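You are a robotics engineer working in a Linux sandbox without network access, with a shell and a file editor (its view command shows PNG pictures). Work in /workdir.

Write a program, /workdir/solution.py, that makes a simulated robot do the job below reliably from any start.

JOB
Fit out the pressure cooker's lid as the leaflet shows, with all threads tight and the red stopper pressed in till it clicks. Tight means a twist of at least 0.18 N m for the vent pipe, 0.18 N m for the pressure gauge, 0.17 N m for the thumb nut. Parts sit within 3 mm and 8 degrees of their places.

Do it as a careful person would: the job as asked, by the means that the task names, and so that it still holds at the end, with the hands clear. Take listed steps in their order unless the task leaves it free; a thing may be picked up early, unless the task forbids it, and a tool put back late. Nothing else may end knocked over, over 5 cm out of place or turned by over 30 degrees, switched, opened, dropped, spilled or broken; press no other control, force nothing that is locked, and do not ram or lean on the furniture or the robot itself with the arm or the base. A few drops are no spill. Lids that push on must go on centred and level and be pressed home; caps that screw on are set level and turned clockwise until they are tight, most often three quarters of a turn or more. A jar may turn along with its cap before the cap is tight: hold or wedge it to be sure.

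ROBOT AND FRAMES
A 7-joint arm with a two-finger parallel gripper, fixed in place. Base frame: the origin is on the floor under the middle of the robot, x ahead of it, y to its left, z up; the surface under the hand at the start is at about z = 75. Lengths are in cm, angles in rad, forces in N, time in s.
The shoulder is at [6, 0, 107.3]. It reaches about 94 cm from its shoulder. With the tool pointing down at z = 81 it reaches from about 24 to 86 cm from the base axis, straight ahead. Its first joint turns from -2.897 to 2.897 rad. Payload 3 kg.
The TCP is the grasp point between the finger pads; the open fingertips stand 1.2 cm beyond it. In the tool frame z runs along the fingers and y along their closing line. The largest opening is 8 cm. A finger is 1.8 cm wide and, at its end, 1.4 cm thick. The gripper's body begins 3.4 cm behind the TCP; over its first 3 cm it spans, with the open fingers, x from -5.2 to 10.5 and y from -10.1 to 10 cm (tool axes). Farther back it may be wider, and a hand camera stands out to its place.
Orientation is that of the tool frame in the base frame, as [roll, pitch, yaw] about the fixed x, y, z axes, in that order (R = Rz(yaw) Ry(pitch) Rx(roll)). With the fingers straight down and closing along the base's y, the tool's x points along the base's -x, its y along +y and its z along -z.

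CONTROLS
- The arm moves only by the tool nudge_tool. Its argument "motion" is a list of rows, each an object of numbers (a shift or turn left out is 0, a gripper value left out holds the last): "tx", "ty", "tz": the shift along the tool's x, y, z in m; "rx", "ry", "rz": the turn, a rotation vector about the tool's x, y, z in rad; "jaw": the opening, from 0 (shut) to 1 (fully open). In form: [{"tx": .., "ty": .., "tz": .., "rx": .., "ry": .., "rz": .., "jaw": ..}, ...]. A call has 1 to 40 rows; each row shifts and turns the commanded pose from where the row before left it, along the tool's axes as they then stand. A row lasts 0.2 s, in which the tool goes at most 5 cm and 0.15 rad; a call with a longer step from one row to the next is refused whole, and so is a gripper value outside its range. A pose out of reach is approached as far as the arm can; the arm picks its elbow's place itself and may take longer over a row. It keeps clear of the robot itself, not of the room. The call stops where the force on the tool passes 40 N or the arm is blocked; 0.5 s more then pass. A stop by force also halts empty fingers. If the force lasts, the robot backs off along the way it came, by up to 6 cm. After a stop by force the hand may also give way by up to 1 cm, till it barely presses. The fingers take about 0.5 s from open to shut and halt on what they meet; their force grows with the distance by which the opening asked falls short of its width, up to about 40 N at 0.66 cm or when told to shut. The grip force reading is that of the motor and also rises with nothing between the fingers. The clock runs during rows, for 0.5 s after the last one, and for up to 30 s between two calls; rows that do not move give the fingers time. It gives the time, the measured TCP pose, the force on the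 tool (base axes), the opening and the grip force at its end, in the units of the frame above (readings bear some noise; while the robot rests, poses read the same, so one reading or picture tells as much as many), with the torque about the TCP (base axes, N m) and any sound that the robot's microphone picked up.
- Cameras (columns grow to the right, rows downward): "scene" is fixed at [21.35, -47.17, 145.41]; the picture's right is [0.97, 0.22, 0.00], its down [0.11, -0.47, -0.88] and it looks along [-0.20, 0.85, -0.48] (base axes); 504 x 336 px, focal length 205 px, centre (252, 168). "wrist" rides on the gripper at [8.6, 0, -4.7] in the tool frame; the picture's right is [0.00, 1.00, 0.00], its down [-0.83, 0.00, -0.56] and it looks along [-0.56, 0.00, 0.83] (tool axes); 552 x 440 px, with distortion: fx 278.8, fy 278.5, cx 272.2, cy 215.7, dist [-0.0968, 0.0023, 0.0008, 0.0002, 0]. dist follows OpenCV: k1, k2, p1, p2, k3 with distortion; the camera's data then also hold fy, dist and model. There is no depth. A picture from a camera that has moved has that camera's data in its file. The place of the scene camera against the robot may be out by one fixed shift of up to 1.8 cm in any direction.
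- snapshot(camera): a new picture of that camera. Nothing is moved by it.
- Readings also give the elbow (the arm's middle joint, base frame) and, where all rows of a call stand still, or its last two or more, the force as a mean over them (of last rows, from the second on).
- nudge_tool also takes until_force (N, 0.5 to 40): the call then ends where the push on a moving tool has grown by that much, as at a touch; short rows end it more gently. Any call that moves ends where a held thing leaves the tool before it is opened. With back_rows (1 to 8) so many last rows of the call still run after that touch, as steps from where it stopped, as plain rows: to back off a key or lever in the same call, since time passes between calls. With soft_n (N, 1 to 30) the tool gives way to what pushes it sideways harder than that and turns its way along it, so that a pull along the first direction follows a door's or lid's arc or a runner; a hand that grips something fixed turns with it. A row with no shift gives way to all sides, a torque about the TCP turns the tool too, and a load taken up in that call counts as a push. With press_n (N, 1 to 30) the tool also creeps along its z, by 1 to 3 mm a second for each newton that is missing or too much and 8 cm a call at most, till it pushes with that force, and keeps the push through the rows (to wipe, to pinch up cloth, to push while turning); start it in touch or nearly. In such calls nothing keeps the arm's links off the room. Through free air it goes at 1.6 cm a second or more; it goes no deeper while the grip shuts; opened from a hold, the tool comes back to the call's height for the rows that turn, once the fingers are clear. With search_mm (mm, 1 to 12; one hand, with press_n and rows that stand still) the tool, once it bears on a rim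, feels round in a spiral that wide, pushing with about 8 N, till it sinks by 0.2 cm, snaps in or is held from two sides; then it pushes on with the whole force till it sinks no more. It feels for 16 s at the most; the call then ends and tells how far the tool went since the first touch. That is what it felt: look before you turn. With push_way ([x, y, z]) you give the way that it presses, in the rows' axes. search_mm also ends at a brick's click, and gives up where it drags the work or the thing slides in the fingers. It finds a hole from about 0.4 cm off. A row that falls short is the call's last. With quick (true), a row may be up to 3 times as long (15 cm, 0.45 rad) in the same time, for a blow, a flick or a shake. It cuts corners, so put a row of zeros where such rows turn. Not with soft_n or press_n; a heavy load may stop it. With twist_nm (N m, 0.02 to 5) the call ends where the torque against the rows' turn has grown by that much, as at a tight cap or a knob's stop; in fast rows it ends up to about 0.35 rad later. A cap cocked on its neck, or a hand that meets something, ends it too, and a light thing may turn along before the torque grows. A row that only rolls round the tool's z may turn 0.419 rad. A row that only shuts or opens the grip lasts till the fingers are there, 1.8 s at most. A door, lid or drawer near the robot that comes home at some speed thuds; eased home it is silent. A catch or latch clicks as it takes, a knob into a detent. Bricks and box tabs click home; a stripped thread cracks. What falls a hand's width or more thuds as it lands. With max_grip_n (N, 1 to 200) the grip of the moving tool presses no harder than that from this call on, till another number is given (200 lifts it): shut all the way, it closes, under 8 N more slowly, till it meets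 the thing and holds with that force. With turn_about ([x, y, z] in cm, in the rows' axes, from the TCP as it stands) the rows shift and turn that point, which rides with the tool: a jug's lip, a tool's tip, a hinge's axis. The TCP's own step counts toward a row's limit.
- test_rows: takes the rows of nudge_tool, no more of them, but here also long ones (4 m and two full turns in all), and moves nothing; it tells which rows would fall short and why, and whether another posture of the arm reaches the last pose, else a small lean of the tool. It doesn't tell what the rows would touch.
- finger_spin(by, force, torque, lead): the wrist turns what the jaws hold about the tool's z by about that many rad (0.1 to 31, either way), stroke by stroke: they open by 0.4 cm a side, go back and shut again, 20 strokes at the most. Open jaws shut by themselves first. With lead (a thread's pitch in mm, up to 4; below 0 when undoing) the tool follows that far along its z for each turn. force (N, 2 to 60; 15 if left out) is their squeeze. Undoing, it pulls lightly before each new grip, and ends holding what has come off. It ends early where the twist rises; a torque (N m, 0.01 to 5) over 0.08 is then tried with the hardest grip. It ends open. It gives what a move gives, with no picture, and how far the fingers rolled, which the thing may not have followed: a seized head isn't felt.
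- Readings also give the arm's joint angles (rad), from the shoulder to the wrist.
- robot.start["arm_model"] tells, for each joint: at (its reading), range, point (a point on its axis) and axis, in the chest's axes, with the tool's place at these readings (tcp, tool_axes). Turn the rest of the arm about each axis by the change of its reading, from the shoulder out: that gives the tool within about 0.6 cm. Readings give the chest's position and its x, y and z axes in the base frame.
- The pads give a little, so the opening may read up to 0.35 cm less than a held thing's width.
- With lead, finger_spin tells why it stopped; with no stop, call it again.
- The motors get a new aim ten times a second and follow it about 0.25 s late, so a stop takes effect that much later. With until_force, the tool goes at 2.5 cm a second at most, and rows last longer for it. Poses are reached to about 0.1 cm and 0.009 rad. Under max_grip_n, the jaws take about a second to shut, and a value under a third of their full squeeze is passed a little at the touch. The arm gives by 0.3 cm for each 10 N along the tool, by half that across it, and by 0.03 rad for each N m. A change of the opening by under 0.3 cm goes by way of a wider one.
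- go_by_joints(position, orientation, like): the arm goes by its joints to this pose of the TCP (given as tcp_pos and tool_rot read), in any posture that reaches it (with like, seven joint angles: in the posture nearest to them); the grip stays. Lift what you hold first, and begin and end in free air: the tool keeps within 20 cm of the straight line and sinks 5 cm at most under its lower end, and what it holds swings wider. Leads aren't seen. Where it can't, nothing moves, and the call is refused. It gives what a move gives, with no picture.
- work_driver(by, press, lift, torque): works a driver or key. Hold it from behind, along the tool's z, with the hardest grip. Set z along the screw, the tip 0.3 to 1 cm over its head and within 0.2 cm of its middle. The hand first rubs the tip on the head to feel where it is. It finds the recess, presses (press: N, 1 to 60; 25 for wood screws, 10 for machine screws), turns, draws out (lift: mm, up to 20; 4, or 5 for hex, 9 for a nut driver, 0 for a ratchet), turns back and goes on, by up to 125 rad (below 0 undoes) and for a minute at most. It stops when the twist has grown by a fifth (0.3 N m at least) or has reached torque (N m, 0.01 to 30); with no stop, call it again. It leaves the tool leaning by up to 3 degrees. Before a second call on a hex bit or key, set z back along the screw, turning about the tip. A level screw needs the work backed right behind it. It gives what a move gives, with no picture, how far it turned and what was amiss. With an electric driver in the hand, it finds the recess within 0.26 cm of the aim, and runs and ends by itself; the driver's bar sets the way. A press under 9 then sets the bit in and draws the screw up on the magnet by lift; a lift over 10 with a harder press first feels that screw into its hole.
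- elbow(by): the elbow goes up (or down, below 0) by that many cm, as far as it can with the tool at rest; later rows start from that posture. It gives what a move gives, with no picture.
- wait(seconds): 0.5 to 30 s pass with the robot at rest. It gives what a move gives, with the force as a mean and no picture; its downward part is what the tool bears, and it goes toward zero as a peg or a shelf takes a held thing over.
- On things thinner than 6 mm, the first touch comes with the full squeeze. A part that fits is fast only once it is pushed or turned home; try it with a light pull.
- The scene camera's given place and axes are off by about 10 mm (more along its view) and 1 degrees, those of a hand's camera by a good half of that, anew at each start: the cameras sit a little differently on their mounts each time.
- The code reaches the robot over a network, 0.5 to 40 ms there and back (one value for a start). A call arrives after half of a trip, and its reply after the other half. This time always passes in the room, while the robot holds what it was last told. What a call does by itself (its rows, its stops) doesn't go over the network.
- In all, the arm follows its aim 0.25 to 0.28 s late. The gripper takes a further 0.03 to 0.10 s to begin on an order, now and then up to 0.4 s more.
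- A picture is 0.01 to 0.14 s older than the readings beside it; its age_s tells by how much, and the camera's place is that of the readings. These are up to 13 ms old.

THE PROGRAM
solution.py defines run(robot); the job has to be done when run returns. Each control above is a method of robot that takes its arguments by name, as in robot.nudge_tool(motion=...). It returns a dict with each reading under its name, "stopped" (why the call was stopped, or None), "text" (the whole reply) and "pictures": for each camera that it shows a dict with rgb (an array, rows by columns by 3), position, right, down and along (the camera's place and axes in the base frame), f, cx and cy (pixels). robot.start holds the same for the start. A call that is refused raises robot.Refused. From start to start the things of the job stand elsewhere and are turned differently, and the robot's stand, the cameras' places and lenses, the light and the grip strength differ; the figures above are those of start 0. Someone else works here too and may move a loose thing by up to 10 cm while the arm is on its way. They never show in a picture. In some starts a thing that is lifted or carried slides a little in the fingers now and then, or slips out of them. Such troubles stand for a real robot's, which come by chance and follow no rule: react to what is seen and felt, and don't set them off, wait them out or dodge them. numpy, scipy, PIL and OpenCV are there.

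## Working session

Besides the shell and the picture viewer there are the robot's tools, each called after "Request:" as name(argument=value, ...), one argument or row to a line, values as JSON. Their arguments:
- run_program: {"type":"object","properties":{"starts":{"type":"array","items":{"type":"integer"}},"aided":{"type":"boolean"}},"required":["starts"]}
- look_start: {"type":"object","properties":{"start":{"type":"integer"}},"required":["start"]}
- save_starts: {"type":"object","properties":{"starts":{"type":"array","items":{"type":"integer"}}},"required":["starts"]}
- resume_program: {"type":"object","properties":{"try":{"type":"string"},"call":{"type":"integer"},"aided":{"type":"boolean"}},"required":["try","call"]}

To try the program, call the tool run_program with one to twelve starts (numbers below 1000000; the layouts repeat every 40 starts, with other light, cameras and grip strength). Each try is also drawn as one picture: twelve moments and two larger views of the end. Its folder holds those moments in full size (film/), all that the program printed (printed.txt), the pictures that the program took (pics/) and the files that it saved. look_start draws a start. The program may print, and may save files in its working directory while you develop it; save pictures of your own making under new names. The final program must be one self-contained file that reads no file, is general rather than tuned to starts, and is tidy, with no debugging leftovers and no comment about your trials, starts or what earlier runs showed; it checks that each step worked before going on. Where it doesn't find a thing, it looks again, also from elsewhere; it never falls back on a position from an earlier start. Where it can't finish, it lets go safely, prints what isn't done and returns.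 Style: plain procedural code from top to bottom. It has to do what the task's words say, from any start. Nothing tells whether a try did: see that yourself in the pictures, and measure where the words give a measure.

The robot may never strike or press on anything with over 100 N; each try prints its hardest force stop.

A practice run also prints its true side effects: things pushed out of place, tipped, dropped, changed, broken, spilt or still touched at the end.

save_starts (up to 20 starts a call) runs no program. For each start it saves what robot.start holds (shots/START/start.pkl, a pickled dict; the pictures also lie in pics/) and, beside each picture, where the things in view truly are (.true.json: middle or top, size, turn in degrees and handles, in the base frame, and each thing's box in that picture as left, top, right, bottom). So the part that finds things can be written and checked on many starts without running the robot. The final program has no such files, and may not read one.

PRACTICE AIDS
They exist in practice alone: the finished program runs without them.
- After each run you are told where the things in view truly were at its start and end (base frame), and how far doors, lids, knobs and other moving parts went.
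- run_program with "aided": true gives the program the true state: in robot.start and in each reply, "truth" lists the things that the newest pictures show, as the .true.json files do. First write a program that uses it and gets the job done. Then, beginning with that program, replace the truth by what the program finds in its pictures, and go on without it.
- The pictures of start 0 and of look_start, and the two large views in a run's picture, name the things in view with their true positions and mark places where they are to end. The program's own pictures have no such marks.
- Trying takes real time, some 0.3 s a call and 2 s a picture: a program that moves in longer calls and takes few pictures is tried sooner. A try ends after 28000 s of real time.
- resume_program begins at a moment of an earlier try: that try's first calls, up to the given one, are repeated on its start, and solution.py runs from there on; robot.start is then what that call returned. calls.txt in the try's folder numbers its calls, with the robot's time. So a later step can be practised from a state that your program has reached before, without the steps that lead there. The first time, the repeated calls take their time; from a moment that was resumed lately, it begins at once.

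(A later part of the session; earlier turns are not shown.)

```bash
cd /workdir; cat src/s10_const.py src/s25_models.py src/s40_arm.py
```

```text
"""Fit out a pressure cooker's lid: find the parts with the hand's camera, seat them in the leaflet's order, and make them fast.

Lengths are in cm, angles in rad, forces in N and twists in N m. A pose is a 4 x 4 matrix in the base frame."""
import functools
import itertools

import cv2
import numpy as np
from scipy.spatial.transform import Rotation

UP = np.array([0.0, 0.0, 1.0])
DOWN = np.diag([-1.0, 1, -1])
CROSS = np.array([[0, 0, 0], [1.5, 0, 0], [-1.5, 0, 0], [0, 1.5, 0], [0, -1.5, 0]])

# The arm: the lengths of its links, its span from shoulder to wrist, and the travel of its last joint.
UPPER_ARM, FOREARM, FOREARM_KINK, WRIST_OFFSET, HAND_LENGTH, ARM_RADIUS = 32.66, 39.28, 0.212, 8.8, 20.7, 7.5
SHORTEST_SPAN, LONGEST_SPAN = 23.0, 71.7
WRIST_MIDDLE, WRIST_TRAVEL = 0.785, 2.78

# The hand, in the tool's frame. A finger's boxes are given from its pad outward, then along the tool.
WIDEST, FINGER_HALF, FINGER_TIP, FINGER_GAP = 8.0, 0.95, 1.2, 0.08
FINGER_BOXES = [(0, 1.4, -0.85, 1.0), (0.7, 2.1, -1.7, -0.85), (1.3, 2.8, -3.5, -1.7)]
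PALM_BOX = [[-2.1, -10.2, -9.5], [2.1, 10.2, -3.4]]
HAND_BOXES = [PALM_BOX, [[-3.2, -10.2, -9.5], [3.2, 10.2, -5]], [[-5.2, -1.8, -8.7], [-2, 1.8, -5]],
              [[7.7, -1.6, -9], [11.8, 1.6, -5.5]], [[3, -1.6, -11], [10, 1.6, -7.5]]]
HAND_RINGS = [(5, -10), (9.5, -12), (9.5, -16), (7, -21)]

# The hand's camera, and how far its true seat may be from the nominal one.
CAMERA_ON_TOOL = np.array([[0, -0.8266, -0.5628, 8.57], [1, 0, 0, 0], [0, -0.5628, 0.8266, -4.72], [0, 0, 0, 1]])
CAMERA_SLOPE = np.arctan2(0.8266, 0.5628)
MOUNT_SPREAD = [0.6, 0.6, 1.0, 0.015, 0.015, 0.015]

# Views of the lid (turn, distance, slope in degrees) and of the table (bearing from the lid in degrees, distance).
LID_VIEWS = [(0, 27, 66), (-1.6, 21, 56), (-0.5, 19, 46), (0.7, 21, 62), (1.8, 19, 48), (3.0, 22, 60)]
TABLE_VIEWS = [(0, 50), (-26, 50), (-52, 50), (-46, 76), (-27, 76), (-9, 76), (9, 76), (27, 76), (46, 76), (52, 50), (26, 50)]

# Seeing: steps along a line of sight, the faintest edge, and the share of edges that a match must meet.
RAY_STEPS = np.concatenate([[0.06, 0.14], np.arange(0.25, 2, 0.22), np.arange(2, 7, 0.45)])
EDGE_FLOOR = 3.0
LID_SEEN, FOUND, SURE = 0.42, 0.44, 0.55

# The map of heights, and the height over the table that counts as taken wherever the hand travels.
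SKIN_GAP, MAP_CELL, MAP_HALF, CLUTTER = 0.1, 0.15, 700, 4.7

# Handling: forces, the cost of a second grasp, and the strokes that run a thread down.
GRIP_FORCE, HARDEST_GRIP, CLICK_FORCE, REGRASP_COST = 25, 200, 16, 5.0
STROKE_DEPTH, STROKE_GAP, LONGEST_STROKE, MOST_TURN, TWIST_MARGIN = 0.7, 0.9, 3.0, 60, 0.055

# All that is learnt during a run.
state = {"mount": np.eye(4), "doubt": 0.7, "table": 75.0, "white": np.ones(3, np.float32),
         "lid": None, "stands": [], "parts": [], "grip": None, "heard": ""}


# ---------------------------------------------------------------- the things of the job

def peg(radius, low, high, at=(0, 0), gap=0.17):
    return body([(radius + 1, low), (radius, low), (radius, high), (0, high)], at, gap=gap)


def socket(radius, bore, low, high, at):
    return body([(radius + 1, low), (radius, low), (radius, high), (bore, high), (bore, low)], at)


def block(half_x, half_y, low, high, at=(0, 0), gap=0.5):
    return body([(0, low), (0.02, low), (0.02, high), (0, high)], at, (half_x - 0.02, half_y - 0.02), gap=gap)


def mushroom(stem, head, neck, height, bevel, gap):
    return body([(0, 0), (stem - 0.1, 0), (stem, 0.1), (stem, neck), (head, neck), (head, height - bevel),
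                 (head - bevel, height), (0, height)], gap=gap)


def strip(radius, height):
    return [body([(0, 0), (radius, 0), (radius, height), (0, height)], half=(STUD_X, 0), gap=0.3),
            hole(0.35, height, (-STUD_X, 0)), hole(0.35, height, (STUD_X, 0))]


# The lid's frame lies in the middle of its flat top, with y toward the two threaded bosses.
VENT, DIAL, RELIEF, LOCK = (-6.2, 5.8), (6.2, 5.8), (-5.0, -7.2), (5.0, -7.2)
STUD_X, STUD_Y = 6.2, -1.0
LID_RADIUS, LID_FLAT, LID_SLOPE, LID_HEIGHT = 16.4, 12.2, 2.2, 3.8
LID_DISH = [body([(0, -LID_HEIGHT), (LID_RADIUS, -LID_HEIGHT), (LID_RADIUS, -LID_SLOPE), (LID_FLAT, 0), (0, 0)], gap=0.6)]
LID_FITTINGS = ([body([(2.5, 0), (1.3, 0), (1.3, 0.38), (0.49, 0.38), (0.49, 1.88), (0, 1.88)], at) for at in (VENT, DIAL)]
                + [peg(0.29, 0, 3.0, (x, STUD_Y)) for x in (-STUD_X, STUD_X)]
                + [socket(1.2, 0.72, 0, 1.12, RELIEF), socket(0.95, 0.52, 0, 2.02, LOCK)])

# Each part's frame lies in the middle of its foot, with z up along its axis.
SHAPES = {
    "washer": [body([(0.58, 0), (0.6, 0), (1.3, 0), (1.3, 0.6), (0.58, 0.6), (0.58, 0)])],
    "vent pipe": [body([(0.52, 1), (0.52, 0), (1.32, 0), (1.32, 1.55), (0.4, 1.55), (0.4, 3.68), (0.28, 3.8), (0, 3.8)], gap=0.14)],
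    "gauge": [mushroom(1.1, 2.39, 1.93, 3.4, 0.21, 0.22)],
    "stopper": [mushroom(0.59, 1.04, 1.1, 2.2, 0.1, 0.13)],
    "lock pin": [mushroom(0.39, 0.79, 2.1, 3.3, 0.08, 0.12)],
    "heat shield": strip(1.58, 0.8),
    "handle": strip(1.28, 0.9) + [block(0.47, 0.8, 0.9, 3.5, (x, 0), 0.3) for x in (-2.7, 2.7)]
    + [body([(0, 3.5), (0.2, 3.5), (0.34, 3.64), (0.34, 4.79), (0.2, 4.93), (0, 4.93)], half=(2.91, 0.72), gap=0.3)],
    "thumb nut": [body([(0.32, 1), (0.32, 0), (1.15, 0), (1.15, 1.4), (0.32, 1.4), (0.32, 0.4)], gap=0.14)],
    "weight": [body([(0, 0), (1.6, 0), (1.6, 2.81), (1.41, 3.0), (0, 3.0)]),
               body([(1.9, 1.6), (1.6, 1.85), (1.62, 2.8)], solid=False)],
}

PAINTED = {"weight": [peg(1.6, 1.85, 3.0)], "lock pin": [peg(0.79, 2.1, 3.3)]}

# A board's frame lies on the table under its middle, with y toward its rail; the leaflet's at its foot.
BOARD = [block(10, 15, 0, 0.8), block(10, 0.4, 0.8, 3.0, (0, 14.6))]
VALVE_PEGS = [peg(0.45, 0.8, 1.6, (4.5, -3.5)), socket(1.1, 0.65, 0.8, 1.6, (4.5, 4.5)), socket(0.9, 0.45, 0.8, 2.2, (0, 10))]
SHAPES.update({
    "lid": LID_DISH + LID_FITTINGS,
    "valve board": BOARD + VALVE_PEGS + [peg(radius, 0.8, top, (x, -11)) for x in (-4.5, 4.5)
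                                         for radius, top in ((0.9, 1.7), (0.3, 2.2))],
    "handle board": BOARD + [peg(0.25, 0.8, 1.6, (x, -10.5)) for x in (-4, 4)] + [block(7, 1.2, 0.8, 1.8, (0, -3))],
    "leaflet": [block(21.5, 2.5, 0, 9, (0, 2)), block(21.5, 2.3, 0, 18, (0, 6.7)), block(21.5, 5.5, 0, 27, (0, 14.4))],
})

# Hue (degrees) with its tolerance, and the least and most saturation.
PAINTS = {"red": (3, 5, 0.5, 2), "orange": (19, 2.5, 0.62, 2), "brass": (40, 4, 0.62, 2), "yellow": (46, 3, 0.55, 2),
          "green": (128, 10, 0.28, 2), "blue": (220, 10, 0.4, 2), "wood": (30, 5, 0.3, 2), "paper": (40, 20, 0.05, 0.25)}
PAINT_WEIGHT = 0.6

# For each part, the easiest to find first:
#   paint, size, tries: its colour, the size of that spot, and how many such spots to try
#   round, flips: whether it is the same when turned about its axis, and when upside down
#   grips: height, half height, width and turn of the places where it can be held
#   seat, mouth: the heights of its foot over the lid when seated and when it first meets what guides it
#   fall: how far it may be left to slide home by itself
#   thread, twist: how far it runs down a thread, and the twist that makes it tight
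PARTS = {
    "heat shield": dict(paint="green", size=3.0, tries=3, round=False, flips=True, grips=[(0.4, 0.4, 3.16, 0)],
                        seat=0.0, mouth=3.0, fall=0.6, thread=0.0, twist=None),
    "handle": dict(paint="black", size=2.5, tries=3, round=False, flips=False,
                   grips=[(4.2, 0.58, 2.16, 0), (4.2, 0.58, 6.5, np.pi / 2)],
                   seat=0.8, mouth=3.0, fall=0.6, thread=0.0, twist=None),
    "weight": dict(paint="blue", size=0.7, tries=3, round=True, flips=False, grips=[(1.9, 0.9, 3.2, 0)],
                   seat=3.0, mouth=4.78, fall=0.6, thread=0.0, twist=None),
    "stopper": dict(paint="red", size=0.6, tries=3, round=True, flips=False, grips=[(1.62, 0.5, 2.08, 0)],
                    seat=0.08, mouth=1.12, fall=0.5, thread=0.0, twist=None),
    "washer": dict(paint="orange", size=0.6, tries=4, round=True, flips=True, grips=[(0.3, 0.3, 2.6, 0)],
                   seat=0.38, mouth=1.88, fall=0.7, thread=0.0, twist=None),
    "gauge": dict(paint="dial", size=1.4, tries=6, round=True, flips=False, grips=[(2.56, 0.62, 4.78, 0)],
                  seat=0.98, mouth=1.88, fall=0.0, thread=0.48, twist=0.18),
    "lock pin": dict(paint="yellow", size=0.5, tries=3, round=True, flips=False, grips=[(2.66, 0.56, 1.58, 0)],
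                     seat=0.03, mouth=2.02, fall=0.8, thread=0.0, twist=None),
    "thumb nut": dict(paint="brass", size=0.6, tries=10, round=True, flips=True, grips=[(0.7, 0.7, 2.3, 0)],
                      seat=1.7, mouth=3.0, fall=0.0, thread=0.6, twist=0.17),
    "vent pipe": dict(paint="steel", size=0.7, tries=10, round=True, flips=False, grips=[(0.78, 0.77, 2.62, 0)],
                      seat=0.98, mouth=1.88, fall=0.0, thread=0.48, twist=0.18),
}
LEAFLET_STEPS = [("washer", VENT), ("washer", DIAL), ("vent pipe", VENT), ("gauge", DIAL), ("stopper", RELIEF),
                 ("lock pin", LOCK), ("heat shield", (0, STUD_Y)), ("handle", (0, STUD_Y)),
                 ("thumb nut", (-STUD_X, STUD_Y)), ("thumb nut", (STUD_X, STUD_Y)), ("weight", VENT)]


# ---------------------------------------------------------------- the arm

def act(robot, control, **arguments):
    """Run a control and note its readings."""
    reply = getattr(robot, control)(**arguments)
    note(reply)
    return reply


def note(reply):
    state["tool"] = pose_of(Rotation.from_euler("xyz", reply["tool_rot"]).as_matrix(), reply["tcp_pos"])
    state["opening"], state["elbow"] = reply["opening"], np.array(reply["elbow"])
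    state["heard"] += "".join(line for line in reply["text"].splitlines() if line.startswith("heard"))


def bearing_of(place):
    return np.arctan2(place[1] - state["shoulder"][1], place[0] - state["shoulder"][0])


def range_of(place):
    return np.hypot(*(np.asarray(place)[:2] - state["shoulder"][:2]))


def around(bearing, distance, height):
    return np.array([*(state["shoulder"][:2] + distance * heading(bearing)[:2]), height])


def heading(yaw):
    return np.array([np.cos(yaw), np.sin(yaw), 0.0])


def hand_down(place, yaw):
    """The tool pointing down, with its camera looking along the yaw."""
    return pose_of(turn([0, 0, yaw]) @ DOWN, place)


def aim_camera(target, yaw, distance, slope):
    """The tool's pose from which the camera looks at the target, along the yaw and down by the slope."""
    axes = turn([0, 0, yaw]) @ turn([0, slope - CAMERA_SLOPE, 0]) @ DOWN
    eye = target + distance * (np.sin(slope) * UP - np.cos(slope) * heading(yaw))
    return pose_of(axes, eye - axes @ CAMERA_ON_TOOL[:3, 3])


def posture(tools):
    """For tool poses: the wrist's centre, the forearm's way, the last joint's angle, and the slack (cm) to the arm's limits."""
    x, y, z, place = np.moveaxis(tools[..., :3, :], -1, 0)
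    flange = place - HAND_LENGTH * z - state["shoulder"]
    offset = unit(flange * [1, 1, 0])
    for _ in range(5):
        wrist = flange - WRIST_OFFSET * offset
        span, level = np.linalg.norm(wrist, axis=-1), unit(wrist * [1, 1, 0])
        bend = np.arccos(np.clip((span ** 2 + FOREARM ** 2 - UPPER_ARM ** 2) / (2 * span * FOREARM), -1, 1))
        pitch = (np.arcsin(wrist[..., 2] / span) - bend - FOREARM_KINK)[..., None]
        forearm, over = np.cos(pitch) * level + np.sin(pitch) * UP, np.cos(pitch) * UP - np.sin(pitch) * level
        offset = unit(np.cross(z, np.cross(forearm + 0.12 * over, z)))
    roll = wrap(np.arctan2(np.sum(offset * y, axis=-1), -np.sum(offset * x, axis=-1)) + WRIST_MIDDLE) - WRIST_MIDDLE
    slack = np.min([LONGEST_SPAN - span, span - SHORTEST_SPAN, 10 * (WRIST_TRAVEL - np.abs(roll + WRIST_MIDDLE)),
                    20 * (0.04 - np.sum(z * over, axis=-1))], axis=0)
    return wrist + state["shoulder"], forearm, roll, slack


def lean_and_yaw(pose):
    """A tool's orientation as a lean from straight down and a yaw within the wrist's travel."""
    lean = turn_between(-UP, pose[:3, 2])
    ahead = -lean.T @ pose[:3, 0]
    middle = bearing_of(pose[:3, 3]) - posture(pose)[2]
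    return cv2.Rodrigues(lean)[0].ravel(), middle + wrap(np.arctan2(ahead[1], ahead[0]) - middle)


def backed(tool, distance):
    """The tool's pose drawn back along its fingers."""
    return pose_of(tool[:3, :3], tool[:3, 3] - distance * tool[:3, 2])


def rolled(tool, angle):
    """The tool's pose turned about its fingers; pointing down, that is clockwise from above."""
    return tool @ upright(np.zeros(3), angle)


def hover(place, yaw, height):
    """The tool aimed at a place from so far off, leaning as little as the arm's reach allows."""
    sideways = np.cross(heading(bearing_of(place)), UP)
    tools = [backed(pose_of(turn(lean * sideways) @ hand_down(place, yaw)[:3, :3], place), height)
             for lean in sorted(np.arange(-0.4, 0.75, 0.05), key=abs)]
    return tools[np.argmax(np.minimum(posture(np.array(tools))[3], 1.5))]


def line_of(start, goal, step=3.5):
    """Poses from start to goal that keep off the robot's stand and unwind the wrist the right way."""
    (lean0, yaw0), (lean1, yaw1) = lean_and_yaw(start), lean_and_yaw(goal)
    shift = goal[:3, 3] - start[:3, 3]
    swing = np.hypot(np.linalg.norm(lean1 - lean0), yaw1 - yaw0)
    count = int(max(np.linalg.norm(shift) / step, swing / 0.11)) + 1
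    nearest = min(36.0, range_of(start[:3, 3]), range_of(goal[:3, 3]))
    poses = []
    for t in np.arange(1, count + 1) / count:
        place = start[:3, 3] + t * shift
        place = around(bearing_of(place), max(range_of(place), nearest - 0.05), place[2])
        axes = turn(lean0 + t * (lean1 - lean0)) @ hand_down(place, yaw0 + t * (yaw1 - yaw0))[:3, :3]
        poses.append(pose_of(axes, place))
    return poses


def step_between(start, goal):
    """The shift and the turn from one pose to another, along the axes of the first."""
    return into(start, goal[:3, 3]), Rotation.from_matrix(start[:3, :3].T @ goal[:3, :3]).as_rotvec()


def in_short_steps(poses):
    """The same way from the commanded pose on, in steps that fit into a row."""
    steps = []
    for start, goal in zip([state["aim"], *poses], poses):
        shift, spin = step_between(start, goal)
        only_rolls = np.allclose([*shift, *spin[:2]], 0)
        count = int(max(np.linalg.norm(shift) / 4.6, np.linalg.norm(spin) / (0.41 if only_rolls else 0.14))) + 1
        steps += [start @ pose_of(turn(spin * k / count), shift * k / count) for k in range(1, count)] + [goal]
    return steps


def follow(robot, poses, opening=None, after=0, **options):
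    """Take the tool through the poses till something stops it, with the opening after so many; gives the last reply."""
    poses = in_short_steps(poses)
    for first in range(0, len(poses), 40):
        rows = []
        for pose in poses[first:first + 40]:
            shift, spin = step_between(state["aim"], pose)
            values = zip(("tx", "ty", "tz", "rx", "ry", "rz"), [*(shift / 100), *spin])
            rows.append({key: float(value) for key, value in values if abs(value) > 1e-8})
            state["aim"] = pose
        if opening is not None:
            rows[max(after - first, 0)]["jaw"] = float(np.clip(opening / WIDEST, 0, 1))
        reply = act(robot, "nudge_tool", motion=rows, **options)
        if reply["stopped"] or not close_to(state["tool"], state["aim"], 1.0, 0.05):
            state["aim"] = state["tool"]
            break
    check_grip(robot)
    return reply


def check_grip(robot):
    """Notice when a held part has left the fingers, or lies otherwise between them."""
    grip = state["grip"]
    if grip and state["opening"] < grip["width"] - 0.5:
        act(robot, "wait", seconds=1.2)
        debug("grip changed", grip["width"], state["opening"], state["tool"][:3, 3])  # DEV
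        grip.update(width=round(state["opening"], 1), direct=False)
        if state["opening"] < 0.35:
            grip["part"]["pose"], state["grip"] = state["tool"] @ grip["held"], None


def close_to(pose, other, distance, angle):
    shift, spin = step_between(pose, other)
    return np.linalg.norm(shift) < distance and np.linalg.norm(spin) < angle


def move(robot, goal, step=3.5, **options):
    return follow(robot, line_of(state["aim"], goal, step), **options)


def trim_aim():
    """Bring the reckoned commanded pose nearer to where the free tool has come to rest."""
    shift, spin = step_between(state["aim"], state["tool"])
    state["aim"] = state["aim"] @ pose_of(turn(spin / 2), shift / 2)


def look(robot):
    """Let the arm come to rest and take a picture with the hand's camera."""
    act(robot, "wait", seconds=0.5)
    view = view_of(robot.snapshot(camera="wrist")["pictures"]["wrist"], state["opening"])
    if state["grip"]:
        corners = [outof(state["grip"]["held"], piece) for piece in pieces_of(SHAPES[state["grip"]["part"]["name"]])]
        view["held"] = np.array([[some.min(axis=0), some.max(axis=0)] for some in corners])
    trim_aim()
    return view


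def set_jaws(robot, opening, **options):
    return act(robot, "nudge_tool", motion=[{"jaw": float(np.clip(opening / WIDEST, 0, 1))}], **options)


def raise_elbow(robot):
    """Bring the elbow back over the line from shoulder to wrist, if it has wandered."""
    aside = heading(bearing_of(posture(state["tool"])[0]) + np.pi / 2)
    if abs((state["elbow"] - state["shoulder"]) @ aside) > 4:
        try:
            act(robot, "elbow", by=20)
        except robot.Refused:
            pass
```

```bash
cd /workdir; cat src/s70_work.py
```

```text
# ---------------------------------------------------------------- handling the parts

def let_go(robot, margin=STROKE_GAP):
    """Open the fingers a little and draw them up."""
    grip, state["grip"] = state["grip"], None
    if grip:
        grip["part"]["pose"] = state["tool"] @ grip["held"]
        set_jaws(robot, grip["width"] + margin)
        move(robot, raised(state["aim"], 3), 0.5, until_force=6)


def pick_up(robot, part):
    """Grasp a part that has just been measured and lift it clear; tells whether it is in the hand."""
    grasp = plan_grasp(part)
    debug("grasp", grasp and (grasp["neat"], bool(grasp["direct"]), outof(grasp["held"], [0, 0, PARTS[part["name"]]["grips"][0][0]]), round(180 - np.degrees(tilt_of(grasp["held"]))), round(180 - np.degrees(tilt_of(grasp["tool"]))), round(grasp["opening"], 2), np.round(posture(grasp["tool"])[2:], 2)))  # DEV
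    if grasp is None:
        return False
    tool = grasp["tool"]
    part["tried"].append(tool)
    if not travel(robot, raised(tool, 3.5), grasp["opening"]):
        return False
    support = fit(SHAPES[part["name"]], part["pose"], [look(robot)], [0.1, 0.1, 0.1, 0.03, 0.03, 0.03], (3, 2))[1]
    debug("still there", support)  # DEV
    if support < 0.3:
        return False
    move(robot, tool, 0.35, until_force=4)
    if close_to(state["tool"], tool, 0.35, 0.04):
        set_jaws(robot, 0, max_grip_n=GRIP_FORCE)
        slip = (np.linalg.inv(state["tool"]) @ tool @ grasp["held"] - grasp["held"])[:3, 3]
        debug("gripped", state["opening"], grasp["width"], slip)  # DEV
        neat = grasp["neat"] and abs(state["opening"] + 0.1 - grasp["width"]) < 0.3
        if state["opening"] > 0.5:
            state["grip"] = {"part": part, "held": pose_of(grasp["held"][:3, :3], grasp["held"][:3, 3] + slip * [1, 0, 1]),
                             "width": grasp["width"] if neat else round(state["opening"], 1), "direct": neat and grasp["direct"]}
            if neat or not grasp["neat"]:
                reply = move(robot, raised(state["aim"], 2.5), 0.5, until_force=8)
                if not reply["stopped"] and reply["contact_force"][2] > -3.5 and state["grip"]:
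                    part["tried"].pop()
                    return True
                if state["grip"]:
                    move(robot, tool, 0.3, until_force=4)
            debug("lift failed", state["tool"][:3, 3] - tool[:3, 3], state["opening"])  # DEV
            let_go(robot, grasp["opening"] - state["opening"])
            return False
        set_jaws(robot, grasp["opening"])
    debug("pick failed", state["tool"][:3, 3] - tool[:3, 3], state["opening"])  # DEV
    move(robot, raised(state["aim"], 3), 0.5, until_force=6)
    return False


def set_down(robot):
    """Put the held part on a clear spot, as upright as can be, to take it up anew."""
    grip = state["grip"]
    tool = plan_set_down(grip["part"], grip["held"], grip["width"])
    debug("set down", tool is not None and (tool[:3, 3], round(np.degrees(tilt_of(tool @ grip["held"]))), round(180 - np.degrees(tilt_of(tool))), np.round(posture(tool)[2:], 2)))  # DEV
    if tool is None or not travel(robot, raised(tool, 2.5)):
        below = outof(state["aim"] @ grip["held"], skin_of(grip["part"]["name"]))
        tool = raised(state["aim"], -np.min(below[:, 2] - ground_at(obstacles(grip["part"]), below)))
    if state["grip"]:
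        move(robot, raised(tool, -0.1), 0.2, until_force=3)
        debug("put at", state["tool"][:3, 3] - tool[:3, 3])  # DEV
        let_go(robot, 1.4)


def line_up(robot, part):
    """Hold the part over its seat by what the camera shows of both; gives the tool's pose there and how far to stay over it."""
    grip, facts, tool = state["grip"], PARTS[part["name"]], None
    for _ in range(5):
        better, short, cost = plan_seat(part, grip["held"], grip["width"], maps_of(obstacles(part)), tool)
        if np.isinf(cost) or not grip["direct"]:
            return None
        if tool is not None and close_to(better, tool, 0.4, 0.05):
            debug("lined up", better[:3, 3] - tool[:3, 3], short)  # DEV
            return better, short
        tool = better
        if not travel(robot, raised(tool, facts["mouth"] - facts["seat"] + 2.2)):
            return None
        view = look(robot)
        grip["held"] = held_as_seen(grip, view)
        if not follow_lid([view]):
            if not find_lid_again(robot) or not state["grip"]:
                return None
            tool = None
    return None


def feel_for_hole(robot):
    down = state["aim"][:3, :3].T @ -UP
    act(robot, "nudge_tool", motion=[{}] * 4, press_n=3, search_mm=3, push_way=down.tolist())
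    state["aim"] = state["tool"]
    check_grip(robot)


def slide_home(robot, part, tool, short):
    """Lower the held part along its guide, down to its seat or its thread; tells whether it went in."""
    facts = PARTS[part["name"]]
    entry, lowest = facts["mouth"] - facts["seat"], max(short, facts["thread"])
    firm = CLICK_FORCE if part["name"] == "stopper" else 7
    move(robot, raised(tool, entry + 0.5), 0.5, until_force=3)
    for attempt, (step, force) in enumerate([(0.15, 4), (0.07, 7), (0.07, firm), (0.07, firm)]):
        if state["grip"]:
            goal = raised(state["aim"], tool[2, 3] + (short or -0.03 * force) - state["aim"][2, 3])
            move(robot, goal, step, until_force=force, soft_n=1)
            state["aim"] = state["tool"]
        height = state["tool"][2, 3] - tool[2, 3]
        debug("slid to", height, state["tool"][:2, 3] - tool[:2, 3])  # DEV
        if height < lowest + 0.22 or not state["grip"]:
            break
        if height > entry - 0.4 and attempt in (1, 2):
            feel_for_hole(robot)
            debug("felt", state["tool"][:3, 3] - tool[:3, 3])  # DEV
    return bool(state["grip"]) and height < max(entry - 0.4, lowest + 0.22)


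def start_thread(robot, part):
    """Give the held part its first turn, pressing it lightly on its thread."""
    axis, part["turned"] = upright((state["aim"] @ state["grip"]["held"])[:3, 3]), 0.0
    angles = np.arange(0, min(part["strokes"][1] - 0.2, 1.2), 0.12)
    follow(robot, [axis @ upright(-0.1 * UP, -angle) @ np.linalg.inv(axis) @ state["aim"] for angle in angles], twist_nm=0.15)


def insert(robot, part):
    """Bring the held part onto its seat or its thread and let go; tells whether it got that far."""
    for _ in range(3):
        found = state["grip"] and line_up(robot, part)
        if not found:
            return False
        if slide_home(robot, part, *found):
            if PARTS[part["name"]]["twist"]:
                start_thread(robot, part)
            let_go(robot)
            return True
    return False


def roll_back(robot, start, opening):
    """Open the fingers and return to the start of the stroke."""
    follow(robot, [state["aim"], rolled(state["aim"], yaw_of(state["aim"]) - yaw_of(start)), start], opening)
    trim_aim()


def twist_borne(robot, span, enough):
    """Turn the gripped part in small steps, till it bears enough twist over several of them; gives the most that it bore."""
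    set_jaws(robot, 0, max_grip_n=HARDEST_GRIP)
    start, angle, twists, most = state["aim"], 0.0, [0.0] * 3, 0.0
    while most < enough and angle < (span - 0.1 if most > 0.07 else 0.6):
        angle += 0.04 if max(twists[-2:]) > 0.1 else 0.1
        twists.append(follow(robot, [rolled(start, angle)])["moment"][2])
        most = max(most, min(np.mean(twists[-4:]), np.median(twists[-4:])))
    debug("twists", np.array(twists[3:]), most)  # DEV
    return most


def screw_tight(robot, part):
    """Run a part down its thread, stroke by stroke, and tighten it; tells whether it bore the twist."""
    facts, (start, span) = PARTS[part["name"]], part["strokes"]
    start, width, enough = seat_of(part) @ start, facts["grips"][0][2], facts["twist"] + TWIST_MARGIN
    opening, middle = width + STROKE_GAP, rolled(start, min(span / 2, 0.7))
    if not travel(robot, raised(middle, 3), opening):
        return False
    borne, turned, checks = 0.0, 0.0, 0
    if not move(robot, middle, 0.4, until_force=4)["stopped"]:
        roll_back(robot, start, opening)
        # The fingers slip on a narrow part before its thread can strip; a wide one is turned slowly and held lightly.
        rows = int(span / (0.4 if width < 3 else 0.15)) + 1
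        while borne < enough and turned < MOST_TURN and checks < 10:
            pressed = raised(state["aim"], -0.04 - 0.02 * span)
            poses = [state["aim"]] + [rolled(pressed, angle) for angle in np.linspace(0, span, rows + 1)]
            reply = follow(robot, poses, 0, twist_nm=0.13, max_grip_n=90 / width)
            debug("stroke", round(turned, 1), state["tool"][:3, 3] - start[:3, 3], reply["contact_force"], reply["moment"][2], reply["opening"], bool(reply["stopped"]))  # DEV
            roll_back(robot, start, opening)
            turned += span
            if abs(reply["opening"] + 0.1 - width) > 0.45:
                break
            if reply["stopped"]:
                borne, checks = max(borne, twist_borne(robot, min(span, 1.5), enough)), checks + 1
                roll_back(robot, start, opening)
    move(robot, raised(state["aim"], 3), 0.5, until_force=6)
    part["turned"] += turned
    return borne > facts["twist"]


def press_home(robot, part):
    """Press on the top of a part with the shut fingers; tells whether it bore more than the force of a click."""
    top = np.vstack(pieces_of(SHAPES[part["name"]]))[:, 2].max()
    tools = seat_of(part) @ spins_of(part["name"]) @ pose_of(DOWN, (top + FINGER_TIP) * UP)
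    short, crowding = room_for(tools, 0, 0, maps_of(obstacles(part)))
    tool = tools[np.argmin(strain(tools) + 10 * short + crowding)]
    if not travel(robot, raised(tool, part["pose"][2, 3] - seat_of(part)[2, 3] + 0.8), 0.01):
        return False
    stopped = move(robot, raised(tool, -1.2), 0.09, until_force=CLICK_FORCE + 8)["stopped"]
    debug("pressed", state["tool"][:3, 3] - tool[:3, 3], state["heard"])  # DEV
    move(robot, raised(state["aim"], 3), 1)
    return bool(stopped)


def clicked():
    return "snap" in state["heard"] or "click" in state["heard"]


def caught(part):
    """Whether a part is already held by its thread or its catch, so that lifting it would lift the lid."""
    facts, offset = PARTS[part["name"]], np.linalg.inv(seat_of(part)) @ part["pose"]
    if np.hypot(*offset[:2, 3]) > 0.4 or tilt_of(offset) > 0.2:
        return False
    if facts["twist"]:
        return offset[2, 3] < facts["thread"] + (0.2 if part["turned"] < MOST_TURN else -0.2)
    return part["name"] == "stopper" and offset[2, 3] < 0.3


def make_fast(robot, part):
    """Screw or press home a part that stands on its guide; tells whether it is then seen on its seat and is fast."""
    threaded, snaps = bool(PARTS[part["name"]]["twist"]), part["name"] == "stopper"
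    fast = screw_tight(robot, part) if threaded else clicked() or not snaps
    offset = inspect(robot, part)
    for _ in range(2 if threaded or snaps else 0):
        if fast and seated(offset) or offset is None or tilt_of(offset) > 0.2 or part["turned"] > MOST_TURN:
            break
        fast = screw_tight(robot, part) if threaded else press_home(robot, part) or clicked()
        offset = inspect(robot, part)
    if fast and seated(offset):
        part["seat"] = upright(offset[:3, 3] + [*part["place"], PARTS[part["name"]]["seat"]])
        map_floor()
    return part["seat"] is not None


def fit_part(robot, part):
    """One step of the leaflet; tells whether the part ends fast on its seat."""
    if PARTS[part["name"]]["twist"]:
        part["strokes"] = plan_strokes(part)
    for _ in range(12):
        checkpoint(part)  # DEV
        state["heard"] = ""
        if not locate(robot, part):
            break
        if caught(part):
            if make_fast(robot, part) or part["turned"] > MOST_TURN:
                break
        elif pick_up(robot, part):
            if insert(robot, part):
                if make_fast(robot, part):
                    break
            elif state["grip"]:
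                set_down(robot)
    return part["seat"] is not None


def all_in_place(robot):
    """Look the finished lid over; parts that are no longer on their seats count as not fitted."""
    views = views_of_lid(robot)
    if not follow_lid(views) and find_lid_again(robot):
        views = views_of_lid(robot)
    for part in state["parts"]:
        covered = part["name"] in ("washer", "heat shield", "vent pipe")
        if not covered and not seated(offset_on_seat(part, views)) and not seated(inspect(robot, part)):
            part["seat"] = None
            map_floor()
    return all(part["seat"] is not None for part in state["parts"])


def find_things(robot):
    """Find the lid and then all else on the table; tells whether the lid was found."""
    lid_views = measure_lid(robot, view_of(robot.start["pictures"]["wrist"], state["opening"]))
    if lid_views is not None:
        take_stock(robot, lid_views)
    return lid_views is not None


def run(robot):
    note(robot.start)
    state["aim"] = state["tool"]
    state["shoulder"] = np.add(robot.start["chest position"], robot.start["arm_model"]["point"][0])
    state["parts"] = [{"name": name, "place": place, "pose": None, "seat": None, "tried": [], "mistakes": [], "turned": 0.0}
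                      for name, place in LEAFLET_STEPS]
    if not find_things(robot):
        print("Not done: the lid was not found, so no part is fitted.")
        return
    for _ in range(3):
        if not all(part["seat"] is not None or fit_part(robot, part) for part in state["parts"]) or all_in_place(robot):
            break
    travel(robot, hand_down(state["lid"][:3, 3] + 22 * UP, bearing_of(state["lid"][:3, 3])), WIDEST)
    missing = [part["name"] for part in state["parts"] if part["seat"] is None]
    if missing:
        print("Not done: these parts are not seated and fast: " + ", ".join(missing) + ".")
    else:
        print("Done: all parts are seated, the threads are tight and the stopper is home.")
```

```bash
cd /workdir; cat src/s50_plan.py
```

```text
# ---------------------------------------------------------------- planning

def box_points(box, gap):
    low, high = np.array(box, float)
    ticks = [np.linspace(a, b, int((b - a) / gap) + 2) for a, b in zip(low, high)]
    points = np.stack(np.meshgrid(*ticks), axis=-1).reshape(-1, 3)
    return points[np.any((points[:, :2] == low[:2]) | (points[:, :2] == high[:2]), axis=1) | (points[:, 2] == high[2])]


@functools.cache
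def finger_points(opening):
    boxes = finger_boxes(opening)
    boxes[:2, 1, 2] = FINGER_TIP
    return np.vstack([box_points(box, 0.33 if i < 2 else 0.45) for i, box in enumerate(boxes)])


@functools.cache
def hand_points():
    axis = {"at": np.zeros(2), "half": np.zeros(2)}
    return np.vstack([box_points(box, 1.3) for box in HAND_BOXES] + [ring_of(axis, *ring, 44) for ring in HAND_RINGS])


def gap_under(tools, points, heights):
    """For each pose of the tool, the least height of these points of it over the map."""
    gaps = [np.zeros(0)]
    for some in np.array_split(tools, len(tools) // 400 + 1):
        places = points @ some[:, :3, :3].transpose(0, 2, 1) + some[:, None, :3, 3]
        gaps.append((places[..., 2] - ground_at(heights, places)).min(axis=1))
    return np.concatenate(gaps)


def gap_under_arm(tools, heights):
    """The least height of the hand's body, the wrist and the forearm over the map, less what they should keep."""
    wrist, forearm, _, _ = posture(tools)
    balls = (wrist[:, None] - np.array([0, 8, 16])[:, None] * forearm[:, None])[:, :, None] + 4 * CROSS
    under_arm = (balls[..., 2] - ground_at(heights, balls)).min(axis=(1, 2))
    return np.minimum(gap_under(tools, hand_points(), heights) - 0.3, under_arm - ARM_RADIUS)


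def obstacles(without=None):
    """The map of heights with all loose parts on it."""
    return heights_of([part for part in others(without) if part["seat"] is None], state["floor"])


def strain(tools):
    """A cost for each pose of the tool that grows toward the arm's limits, and is endless beyond them."""
    _, _, roll, slack = posture(tools)
    cost = 0.12 * (roll + WRIST_MIDDLE) ** 2 + 0.5 * np.maximum(2.5 - slack, 0)
    return np.where((slack > 0.3) & (tools[..., 2, 2] < -0.55), cost, np.inf)


def room_for(tools, width, opening, maps):
    """How far over each pose the fingers must stay as they open and shut, and a cost for coming close to things."""
    fine, coarse = maps
    fingers = np.minimum(*(gap_under(tools, finger_points(span), fine) for span in (width, opening)))
    hand = gap_under_arm(tools, coarse)
    crowding = np.clip(0.15 - gap_under(tools, finger_points(opening), coarse), 0, 0.8) + 0.5 * np.clip(0.8 - hand, 0, 1)
    return np.maximum(np.maximum(FINGER_GAP - fingers, -hand), 0), crowding


def maps_of(heights):
    return widened(heights, 0.15), widened(heights, 0.75)


@functools.cache
def holds_of(name):
    """Ways to hold a part: its pose in the tool's frame, its width there, and a cost."""
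    holds = []
    for height, half, width, across in PARTS[name]["grips"]:
        for lean in np.radians(np.arange(-180, 180, 7.5)):
            axes = turn([0, lean, 0]) @ DOWN @ turn([0, 0, across])
            for aside in (0, -0.35, 0.35, -0.65, 0.65) if abs(lean) > 0.2 else (0,):
                for depth in (0.25, 0.45, 0.6, 0.75, 0.9, 1.0):
                    line = [aside, 0, depth] + np.outer(np.linspace(-half, half, 21), axes[:, 2])
                    covered = 2 * half * np.mean((np.abs(line[:, 0]) < 0.85) & (np.abs(line[:, 2] - 0.18) < 1))
                    cost = max(1.2 - covered, 0) + 1.6 * aside ** 2 + 0.2 * abs(aside) + 1.2 * abs(lean) + 0.6 * depth ** 2 + 0.1 * across
                    if covered > 0.42:
                        holds.append((pose_of(axes, [aside, 0, depth] - height * axes[:, 2]), width, cost))
    return holds


def spins_of(name):
    """The turns about its own axis that leave a part the same."""
    count = 32 if PARTS[name]["round"] else 2
    return np.array([upright(np.zeros(3), yaw) for yaw in np.arange(count) * 2 * np.pi / count])


def tidied(name, pose):
    """The same part, stood straight if it nearly is; a round one with its y axis level."""
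    middle, axis = middle_of(name, pose), pose[:3, 2]
    axes = turn_between(axis, np.sign(axis[2]) * UP) @ pose[:3, :3] if abs(axis[2]) > 0.997 else pose[:3, :3]
    if PARTS[name]["round"]:
        level = unit(np.cross(UP, axes[:, 2] if abs(axis[2]) <= 0.997 else heading(bearing_of(middle))))
        axes = np.column_stack([np.cross(level, axes[:, 2]), level, axes[:, 2]])
    return pose_of(axes, middle - axes @ ball_of(SHAPES[name])[0])


def turned_over(name, pose):
    axes = pose[:3, :3] @ DOWN
    return pose_of(axes, middle_of(name, pose) - axes @ ball_of(SHAPES[name])[0])


def seat_of(part):
    return state["lid"] @ upright([*part["place"], PARTS[part["name"]]["seat"]])


def plan_strokes(part):
    """For a threaded part: the tool's pose, in the seat's frame, from which it can roll farthest, and that angle."""
    height, _, width, _ = PARTS[part["name"]]["grips"][0]
    place, step = outof(seat_of(part), (height + STROKE_DEPTH) * UP), 0.05
    rolls = np.arange(0.25 - WRIST_TRAVEL, WRIST_TRAVEL - 0.25, step) - WRIST_MIDDLE
    tools = np.array([hand_down(place, bearing_of(place) - roll) for roll in rolls])
    free = (room_for(tools, width, width + STROKE_GAP, maps_of(obstacles(part)))[0] == 0) & np.isfinite(strain(tools))
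    free &= np.roll(free, 3) & np.roll(free, -3)
    count = round(LONGEST_STROKE / step)
    spans = np.array([step * (np.cumprod(free[first:first + count]).sum() - 1) for first in range(len(rolls))])
    best = np.argmax(spans - 0.1 * np.abs(rolls + spans / 2 + WRIST_MIDDLE))
    debug("strokes", rolls[best], spans[best])  # DEV
    return np.linalg.inv(seat_of(part)) @ tools[best], max(spans[best], 0.5)


def plan_seat(part, held, width, maps, near=None):
    """The best pose of the tool with the part seated, how far over it the hand must stay, and the cost."""
    facts = PARTS[part["name"]]
    lean = np.arccos(np.clip(-held[2, 2], -1, 1))
    if lean > (0.1 if facts["twist"] else 1.2 if facts["round"] else 0.5):
        return None, 0.0, np.inf
    spins = spins_of(part["name"])
    if facts["twist"]:
        spins = upright(np.zeros(3), yaw_of(rolled(part["strokes"][0], 0.1)) + np.pi)[None]
    tools = seat_of(part) @ spins @ np.linalg.inv(held)
    short, crowding = room_for(tools, width, width + STROKE_GAP, maps)
    costs = np.where(short <= facts["fall"] + facts["thread"], strain(tools) + 0.5 * crowding + 1.5 * short, np.inf)
    if near is not None:
        costs += 0.3 * Rotation.from_matrix(near[:3, :3].T @ tools[:, :3, :3]).magnitude()
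    return tools[costs.argmin()], short[costs.argmin()], costs.min()


def set_downs(name, held, width):
    """Poses of the tool that put a held part on level ground at the origin, and their costs, the best first."""
    tools = np.array([pose_of(turn([0, lean, 0]) @ DOWN, np.zeros(3)) for lean in np.radians(np.arange(-50, 51, 2.5))])
    poses = tools @ held
    low = (np.vstack(pieces_of(SHAPES[name])) @ poses[:, 2, :3].T + poses[:, 2, 3]).min(axis=0)
    hand = np.minimum((finger_points(width) @ tools[:, 2, :3].T).min(axis=0) - FINGER_GAP,
                      (hand_points() @ tools[:, 2, :3].T).min(axis=0) - 0.4)
    drop = np.maximum(low - hand + 0.02, 0)
    tools[:, :3, 3] = -poses[:, :3, 3] * [1, 1, 0] + np.outer(drop - low, UP)
    costs = 4 * np.arccos(np.clip(poses[:, 2, 2], -1, 1)) + 3 * drop
    order = [i for i in np.argsort(costs) if drop[i] < 0.5]
    return tools[order], costs[order]


def neat_grasps(name, pose):
    """Grasps with the pads flat on a part's sides: the tool's poses, the hold, its width and its cost."""
    alike = [pose, turned_over(name, pose)] if PARTS[name]["flips"] else [pose]
    poses = np.concatenate([same @ spins_of(name) for same in alike])
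    return [(poses @ np.linalg.inv(held), held, width, cost) for held, width, cost in holds_of(name)]


def rough_grasps(name, pose):
    """Grasps from any side, good enough to fetch a part from where no neat one reaches."""
    corners, grasps = outof(pose, np.vstack(pieces_of(SHAPES[name]))), []
    bulk = outof(pose, [0, 0, PARTS[name]["grips"][0][0]])
    for yaw in np.arange(40) * np.pi / 20:
        across = heading(yaw + np.pi / 2)
        spans = (corners - bulk) @ across
        width, slant = round(np.ptp(spans), 1), abs(pose[:3, 2] @ across)
        middle = bulk + across * (spans.max() + spans.min()) / 2
        for lean in np.radians(np.arange(-55, 56, 5)) if width < WIDEST - 0.7 else ():
            axes = turn([0, 0, yaw]) @ turn([0, lean, 0]) @ DOWN
            for aside, depth in itertools.product((0, -0.35, 0.35, -0.65, 0.65), (0.55, 0.8, 1.0)):
                tool = pose_of(axes, middle - axes @ [aside, 0, depth])
                cost = 4 * slant * np.sqrt(1 - slant ** 2) + slant + 0.5 * abs(lean) + 2 * abs(aside) + depth
                grasps.append((tool[None], np.linalg.inv(tool) @ pose, width, cost))
    return grasps


def best_grasp(part, grasps, neat):
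    """Of these grasps, the best to take the part straight to its seat, or else to set it down most upright."""
    maps, with_part = maps_of(obstacles(part)), maps_of(obstacles())
    best, limit = None, np.inf
    for tools, held, width, cost in sorted(grasps, key=lambda grasp: grasp[3]):
        if cost > limit:
            break
        costs = cost + strain(tools)
        for failed in part["tried"]:
            costs += 1.5 * (np.einsum("nij,ij->n", tools[:, :3, :3], failed[:3, :3]) > 2.8)
        tools, costs = tools[costs < limit], costs[costs < limit]
        for margin, extra in ((1.4, 0), (0.8, 0.6), (2.4, 0.8)) if len(tools) else ():
            opening = min(width + margin, WIDEST)
            short, crowding = room_for(tools, width, opening, maps)
            clear = (short == 0) & (room_for(tools, opening, opening, with_part)[0] == 0)
            totals = np.where(clear, costs + crowding + extra, np.inf)
            if totals.min() < limit:
                direct = plan_seat(part, held, width, maps)[2] if neat else np.inf
                onward = min([direct, *(REGRASP_COST + set_downs(part["name"], held, width)[1])]) if neat else 0
                if totals.min() + onward < limit:
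                    limit = totals.min() + onward
                    best = {"tool": tools[totals.argmin()], "held": held, "width": width, "opening": opening,
                            "neat": neat, "direct": onward == direct}
                break
    return best


def plan_grasp(part):
    name, pose = part["name"], tidied(part["name"], part["pose"])
    return best_grasp(part, neat_grasps(name, pose), True) or best_grasp(part, rough_grasps(name, pose), False)


def strain_of_regrasp(poses):
    """For parts that will fall on their sides: how hard it would be to take them up again, leaning toward their tops."""
    tops = np.arctan2(poses[:, 1, 2], poses[:, 0, 2])
    lying = np.array([upright(pose[:3, 3], top) for pose, top in zip(poses, tops)])
    return np.minimum(strain(lying @ pose_of(turn([0, 0.8, 0]) @ DOWN, UP)), 3)


def plan_set_down(part, held, width):
    """The pose of the tool that puts the held part down, as upright as can be, on a clear and level spot."""
    name, heights = part["name"], obstacles(part)
    maps = maps_of(heights)
    uneven = [widened(heights, reach) + widened(-heights, reach) > 0.1 for reach in (1.5, 3)]
    spots = grid_about(state["lid"][:3, 3], 50, 2)
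    spots[:, 2] = ground_at(heights, spots)
    inset = np.array([cv2.pointPolygonTest(state["top"], spot[:2].tolist(), True) for spot in spots])
    spots = spots[(inset > 4) & (spots[:, 2] < state["table"] + 1) & ~ground_at(uneven[0], spots)]
    spots = spots[[abs(range_of(spot) - 55) < 19 for spot in spots]]
    places = np.array([upright(spot, yaw) for spot in spots for yaw in np.arange(16) * np.pi / 8]).reshape(-1, 4, 4)
    way = 0.015 * np.linalg.norm(places[:, :2, 3] - state["tool"][:2, 3], axis=1)
    best, limit = None, np.inf
    for tool, cost in zip(*set_downs(name, held, width)):
        if cost + 0.7 > limit:
            break
        base = outof(tool @ held, skin_of(name)[::40]) @ places[:, :3, :3].transpose(0, 2, 1) + places[:, None, :3, 3]
        near, far = (ground_at(mask, base).mean(axis=1) for mask in uneven)
        tools = places @ tool
        costs = np.where(near == 0, cost + strain(tools) + way + 2 * far, np.inf)
        if tilt_of(tool @ held) > 0.45:
            costs += strain_of_regrasp(tools @ held)
        order = np.argsort(costs)[:min(400, np.count_nonzero(costs < limit))]
        short, crowding = room_for(tools[order], width, min(width + 1.4, WIDEST), maps)
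        costs = np.where(short == 0, costs[order] + crowding, np.inf)
        if len(costs) and costs.min() < limit:
            best, limit = tools[order[costs.argmin()]], costs.min()
    return best


def lifts_for(tools, opening):
    """How far each pose of the tool must be raised to pass well over everything, with what it holds."""
    grip = state["grip"]
    heights = np.maximum(widened(obstacles(grip and grip["part"]), 1.2), state["table"] + CLUTTER)
    points = np.vstack([finger_points(round(span, 1)) for span in (opening, state["opening"])])
    if grip:
        points = np.vstack([points, outof(grip["held"], skin_of(grip["part"]["name"])[::15])])
    return np.maximum(np.maximum(1.3 - gap_under(tools, points, heights), 0.8 - gap_under_arm(tools, heights)), 0)


def route_to(goal, opening):
    """Poses that lead to the goal through free air: those straight up, and those across and straight down."""
    line = np.array([state["aim"], *line_of(state["aim"], goal, 3.0)])
    apart = np.abs(np.subtract.outer(*[np.arange(len(line))] * 2))
    lifts = np.max(lifts_for(line, opening) - 1.6 * np.maximum(apart - 1, 0), axis=1).clip(0)
    up, down = (np.linspace(0, lift, int(np.ceil(lift / 2.5)) + 1) for lift in lifts[[0, -1]])
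    return ([raised(line[0], lift) for lift in up[1:]],
            [raised(pose, lift) for pose, lift in zip(line, lifts)] + [raised(goal, lift) for lift in down[::-1]])
```

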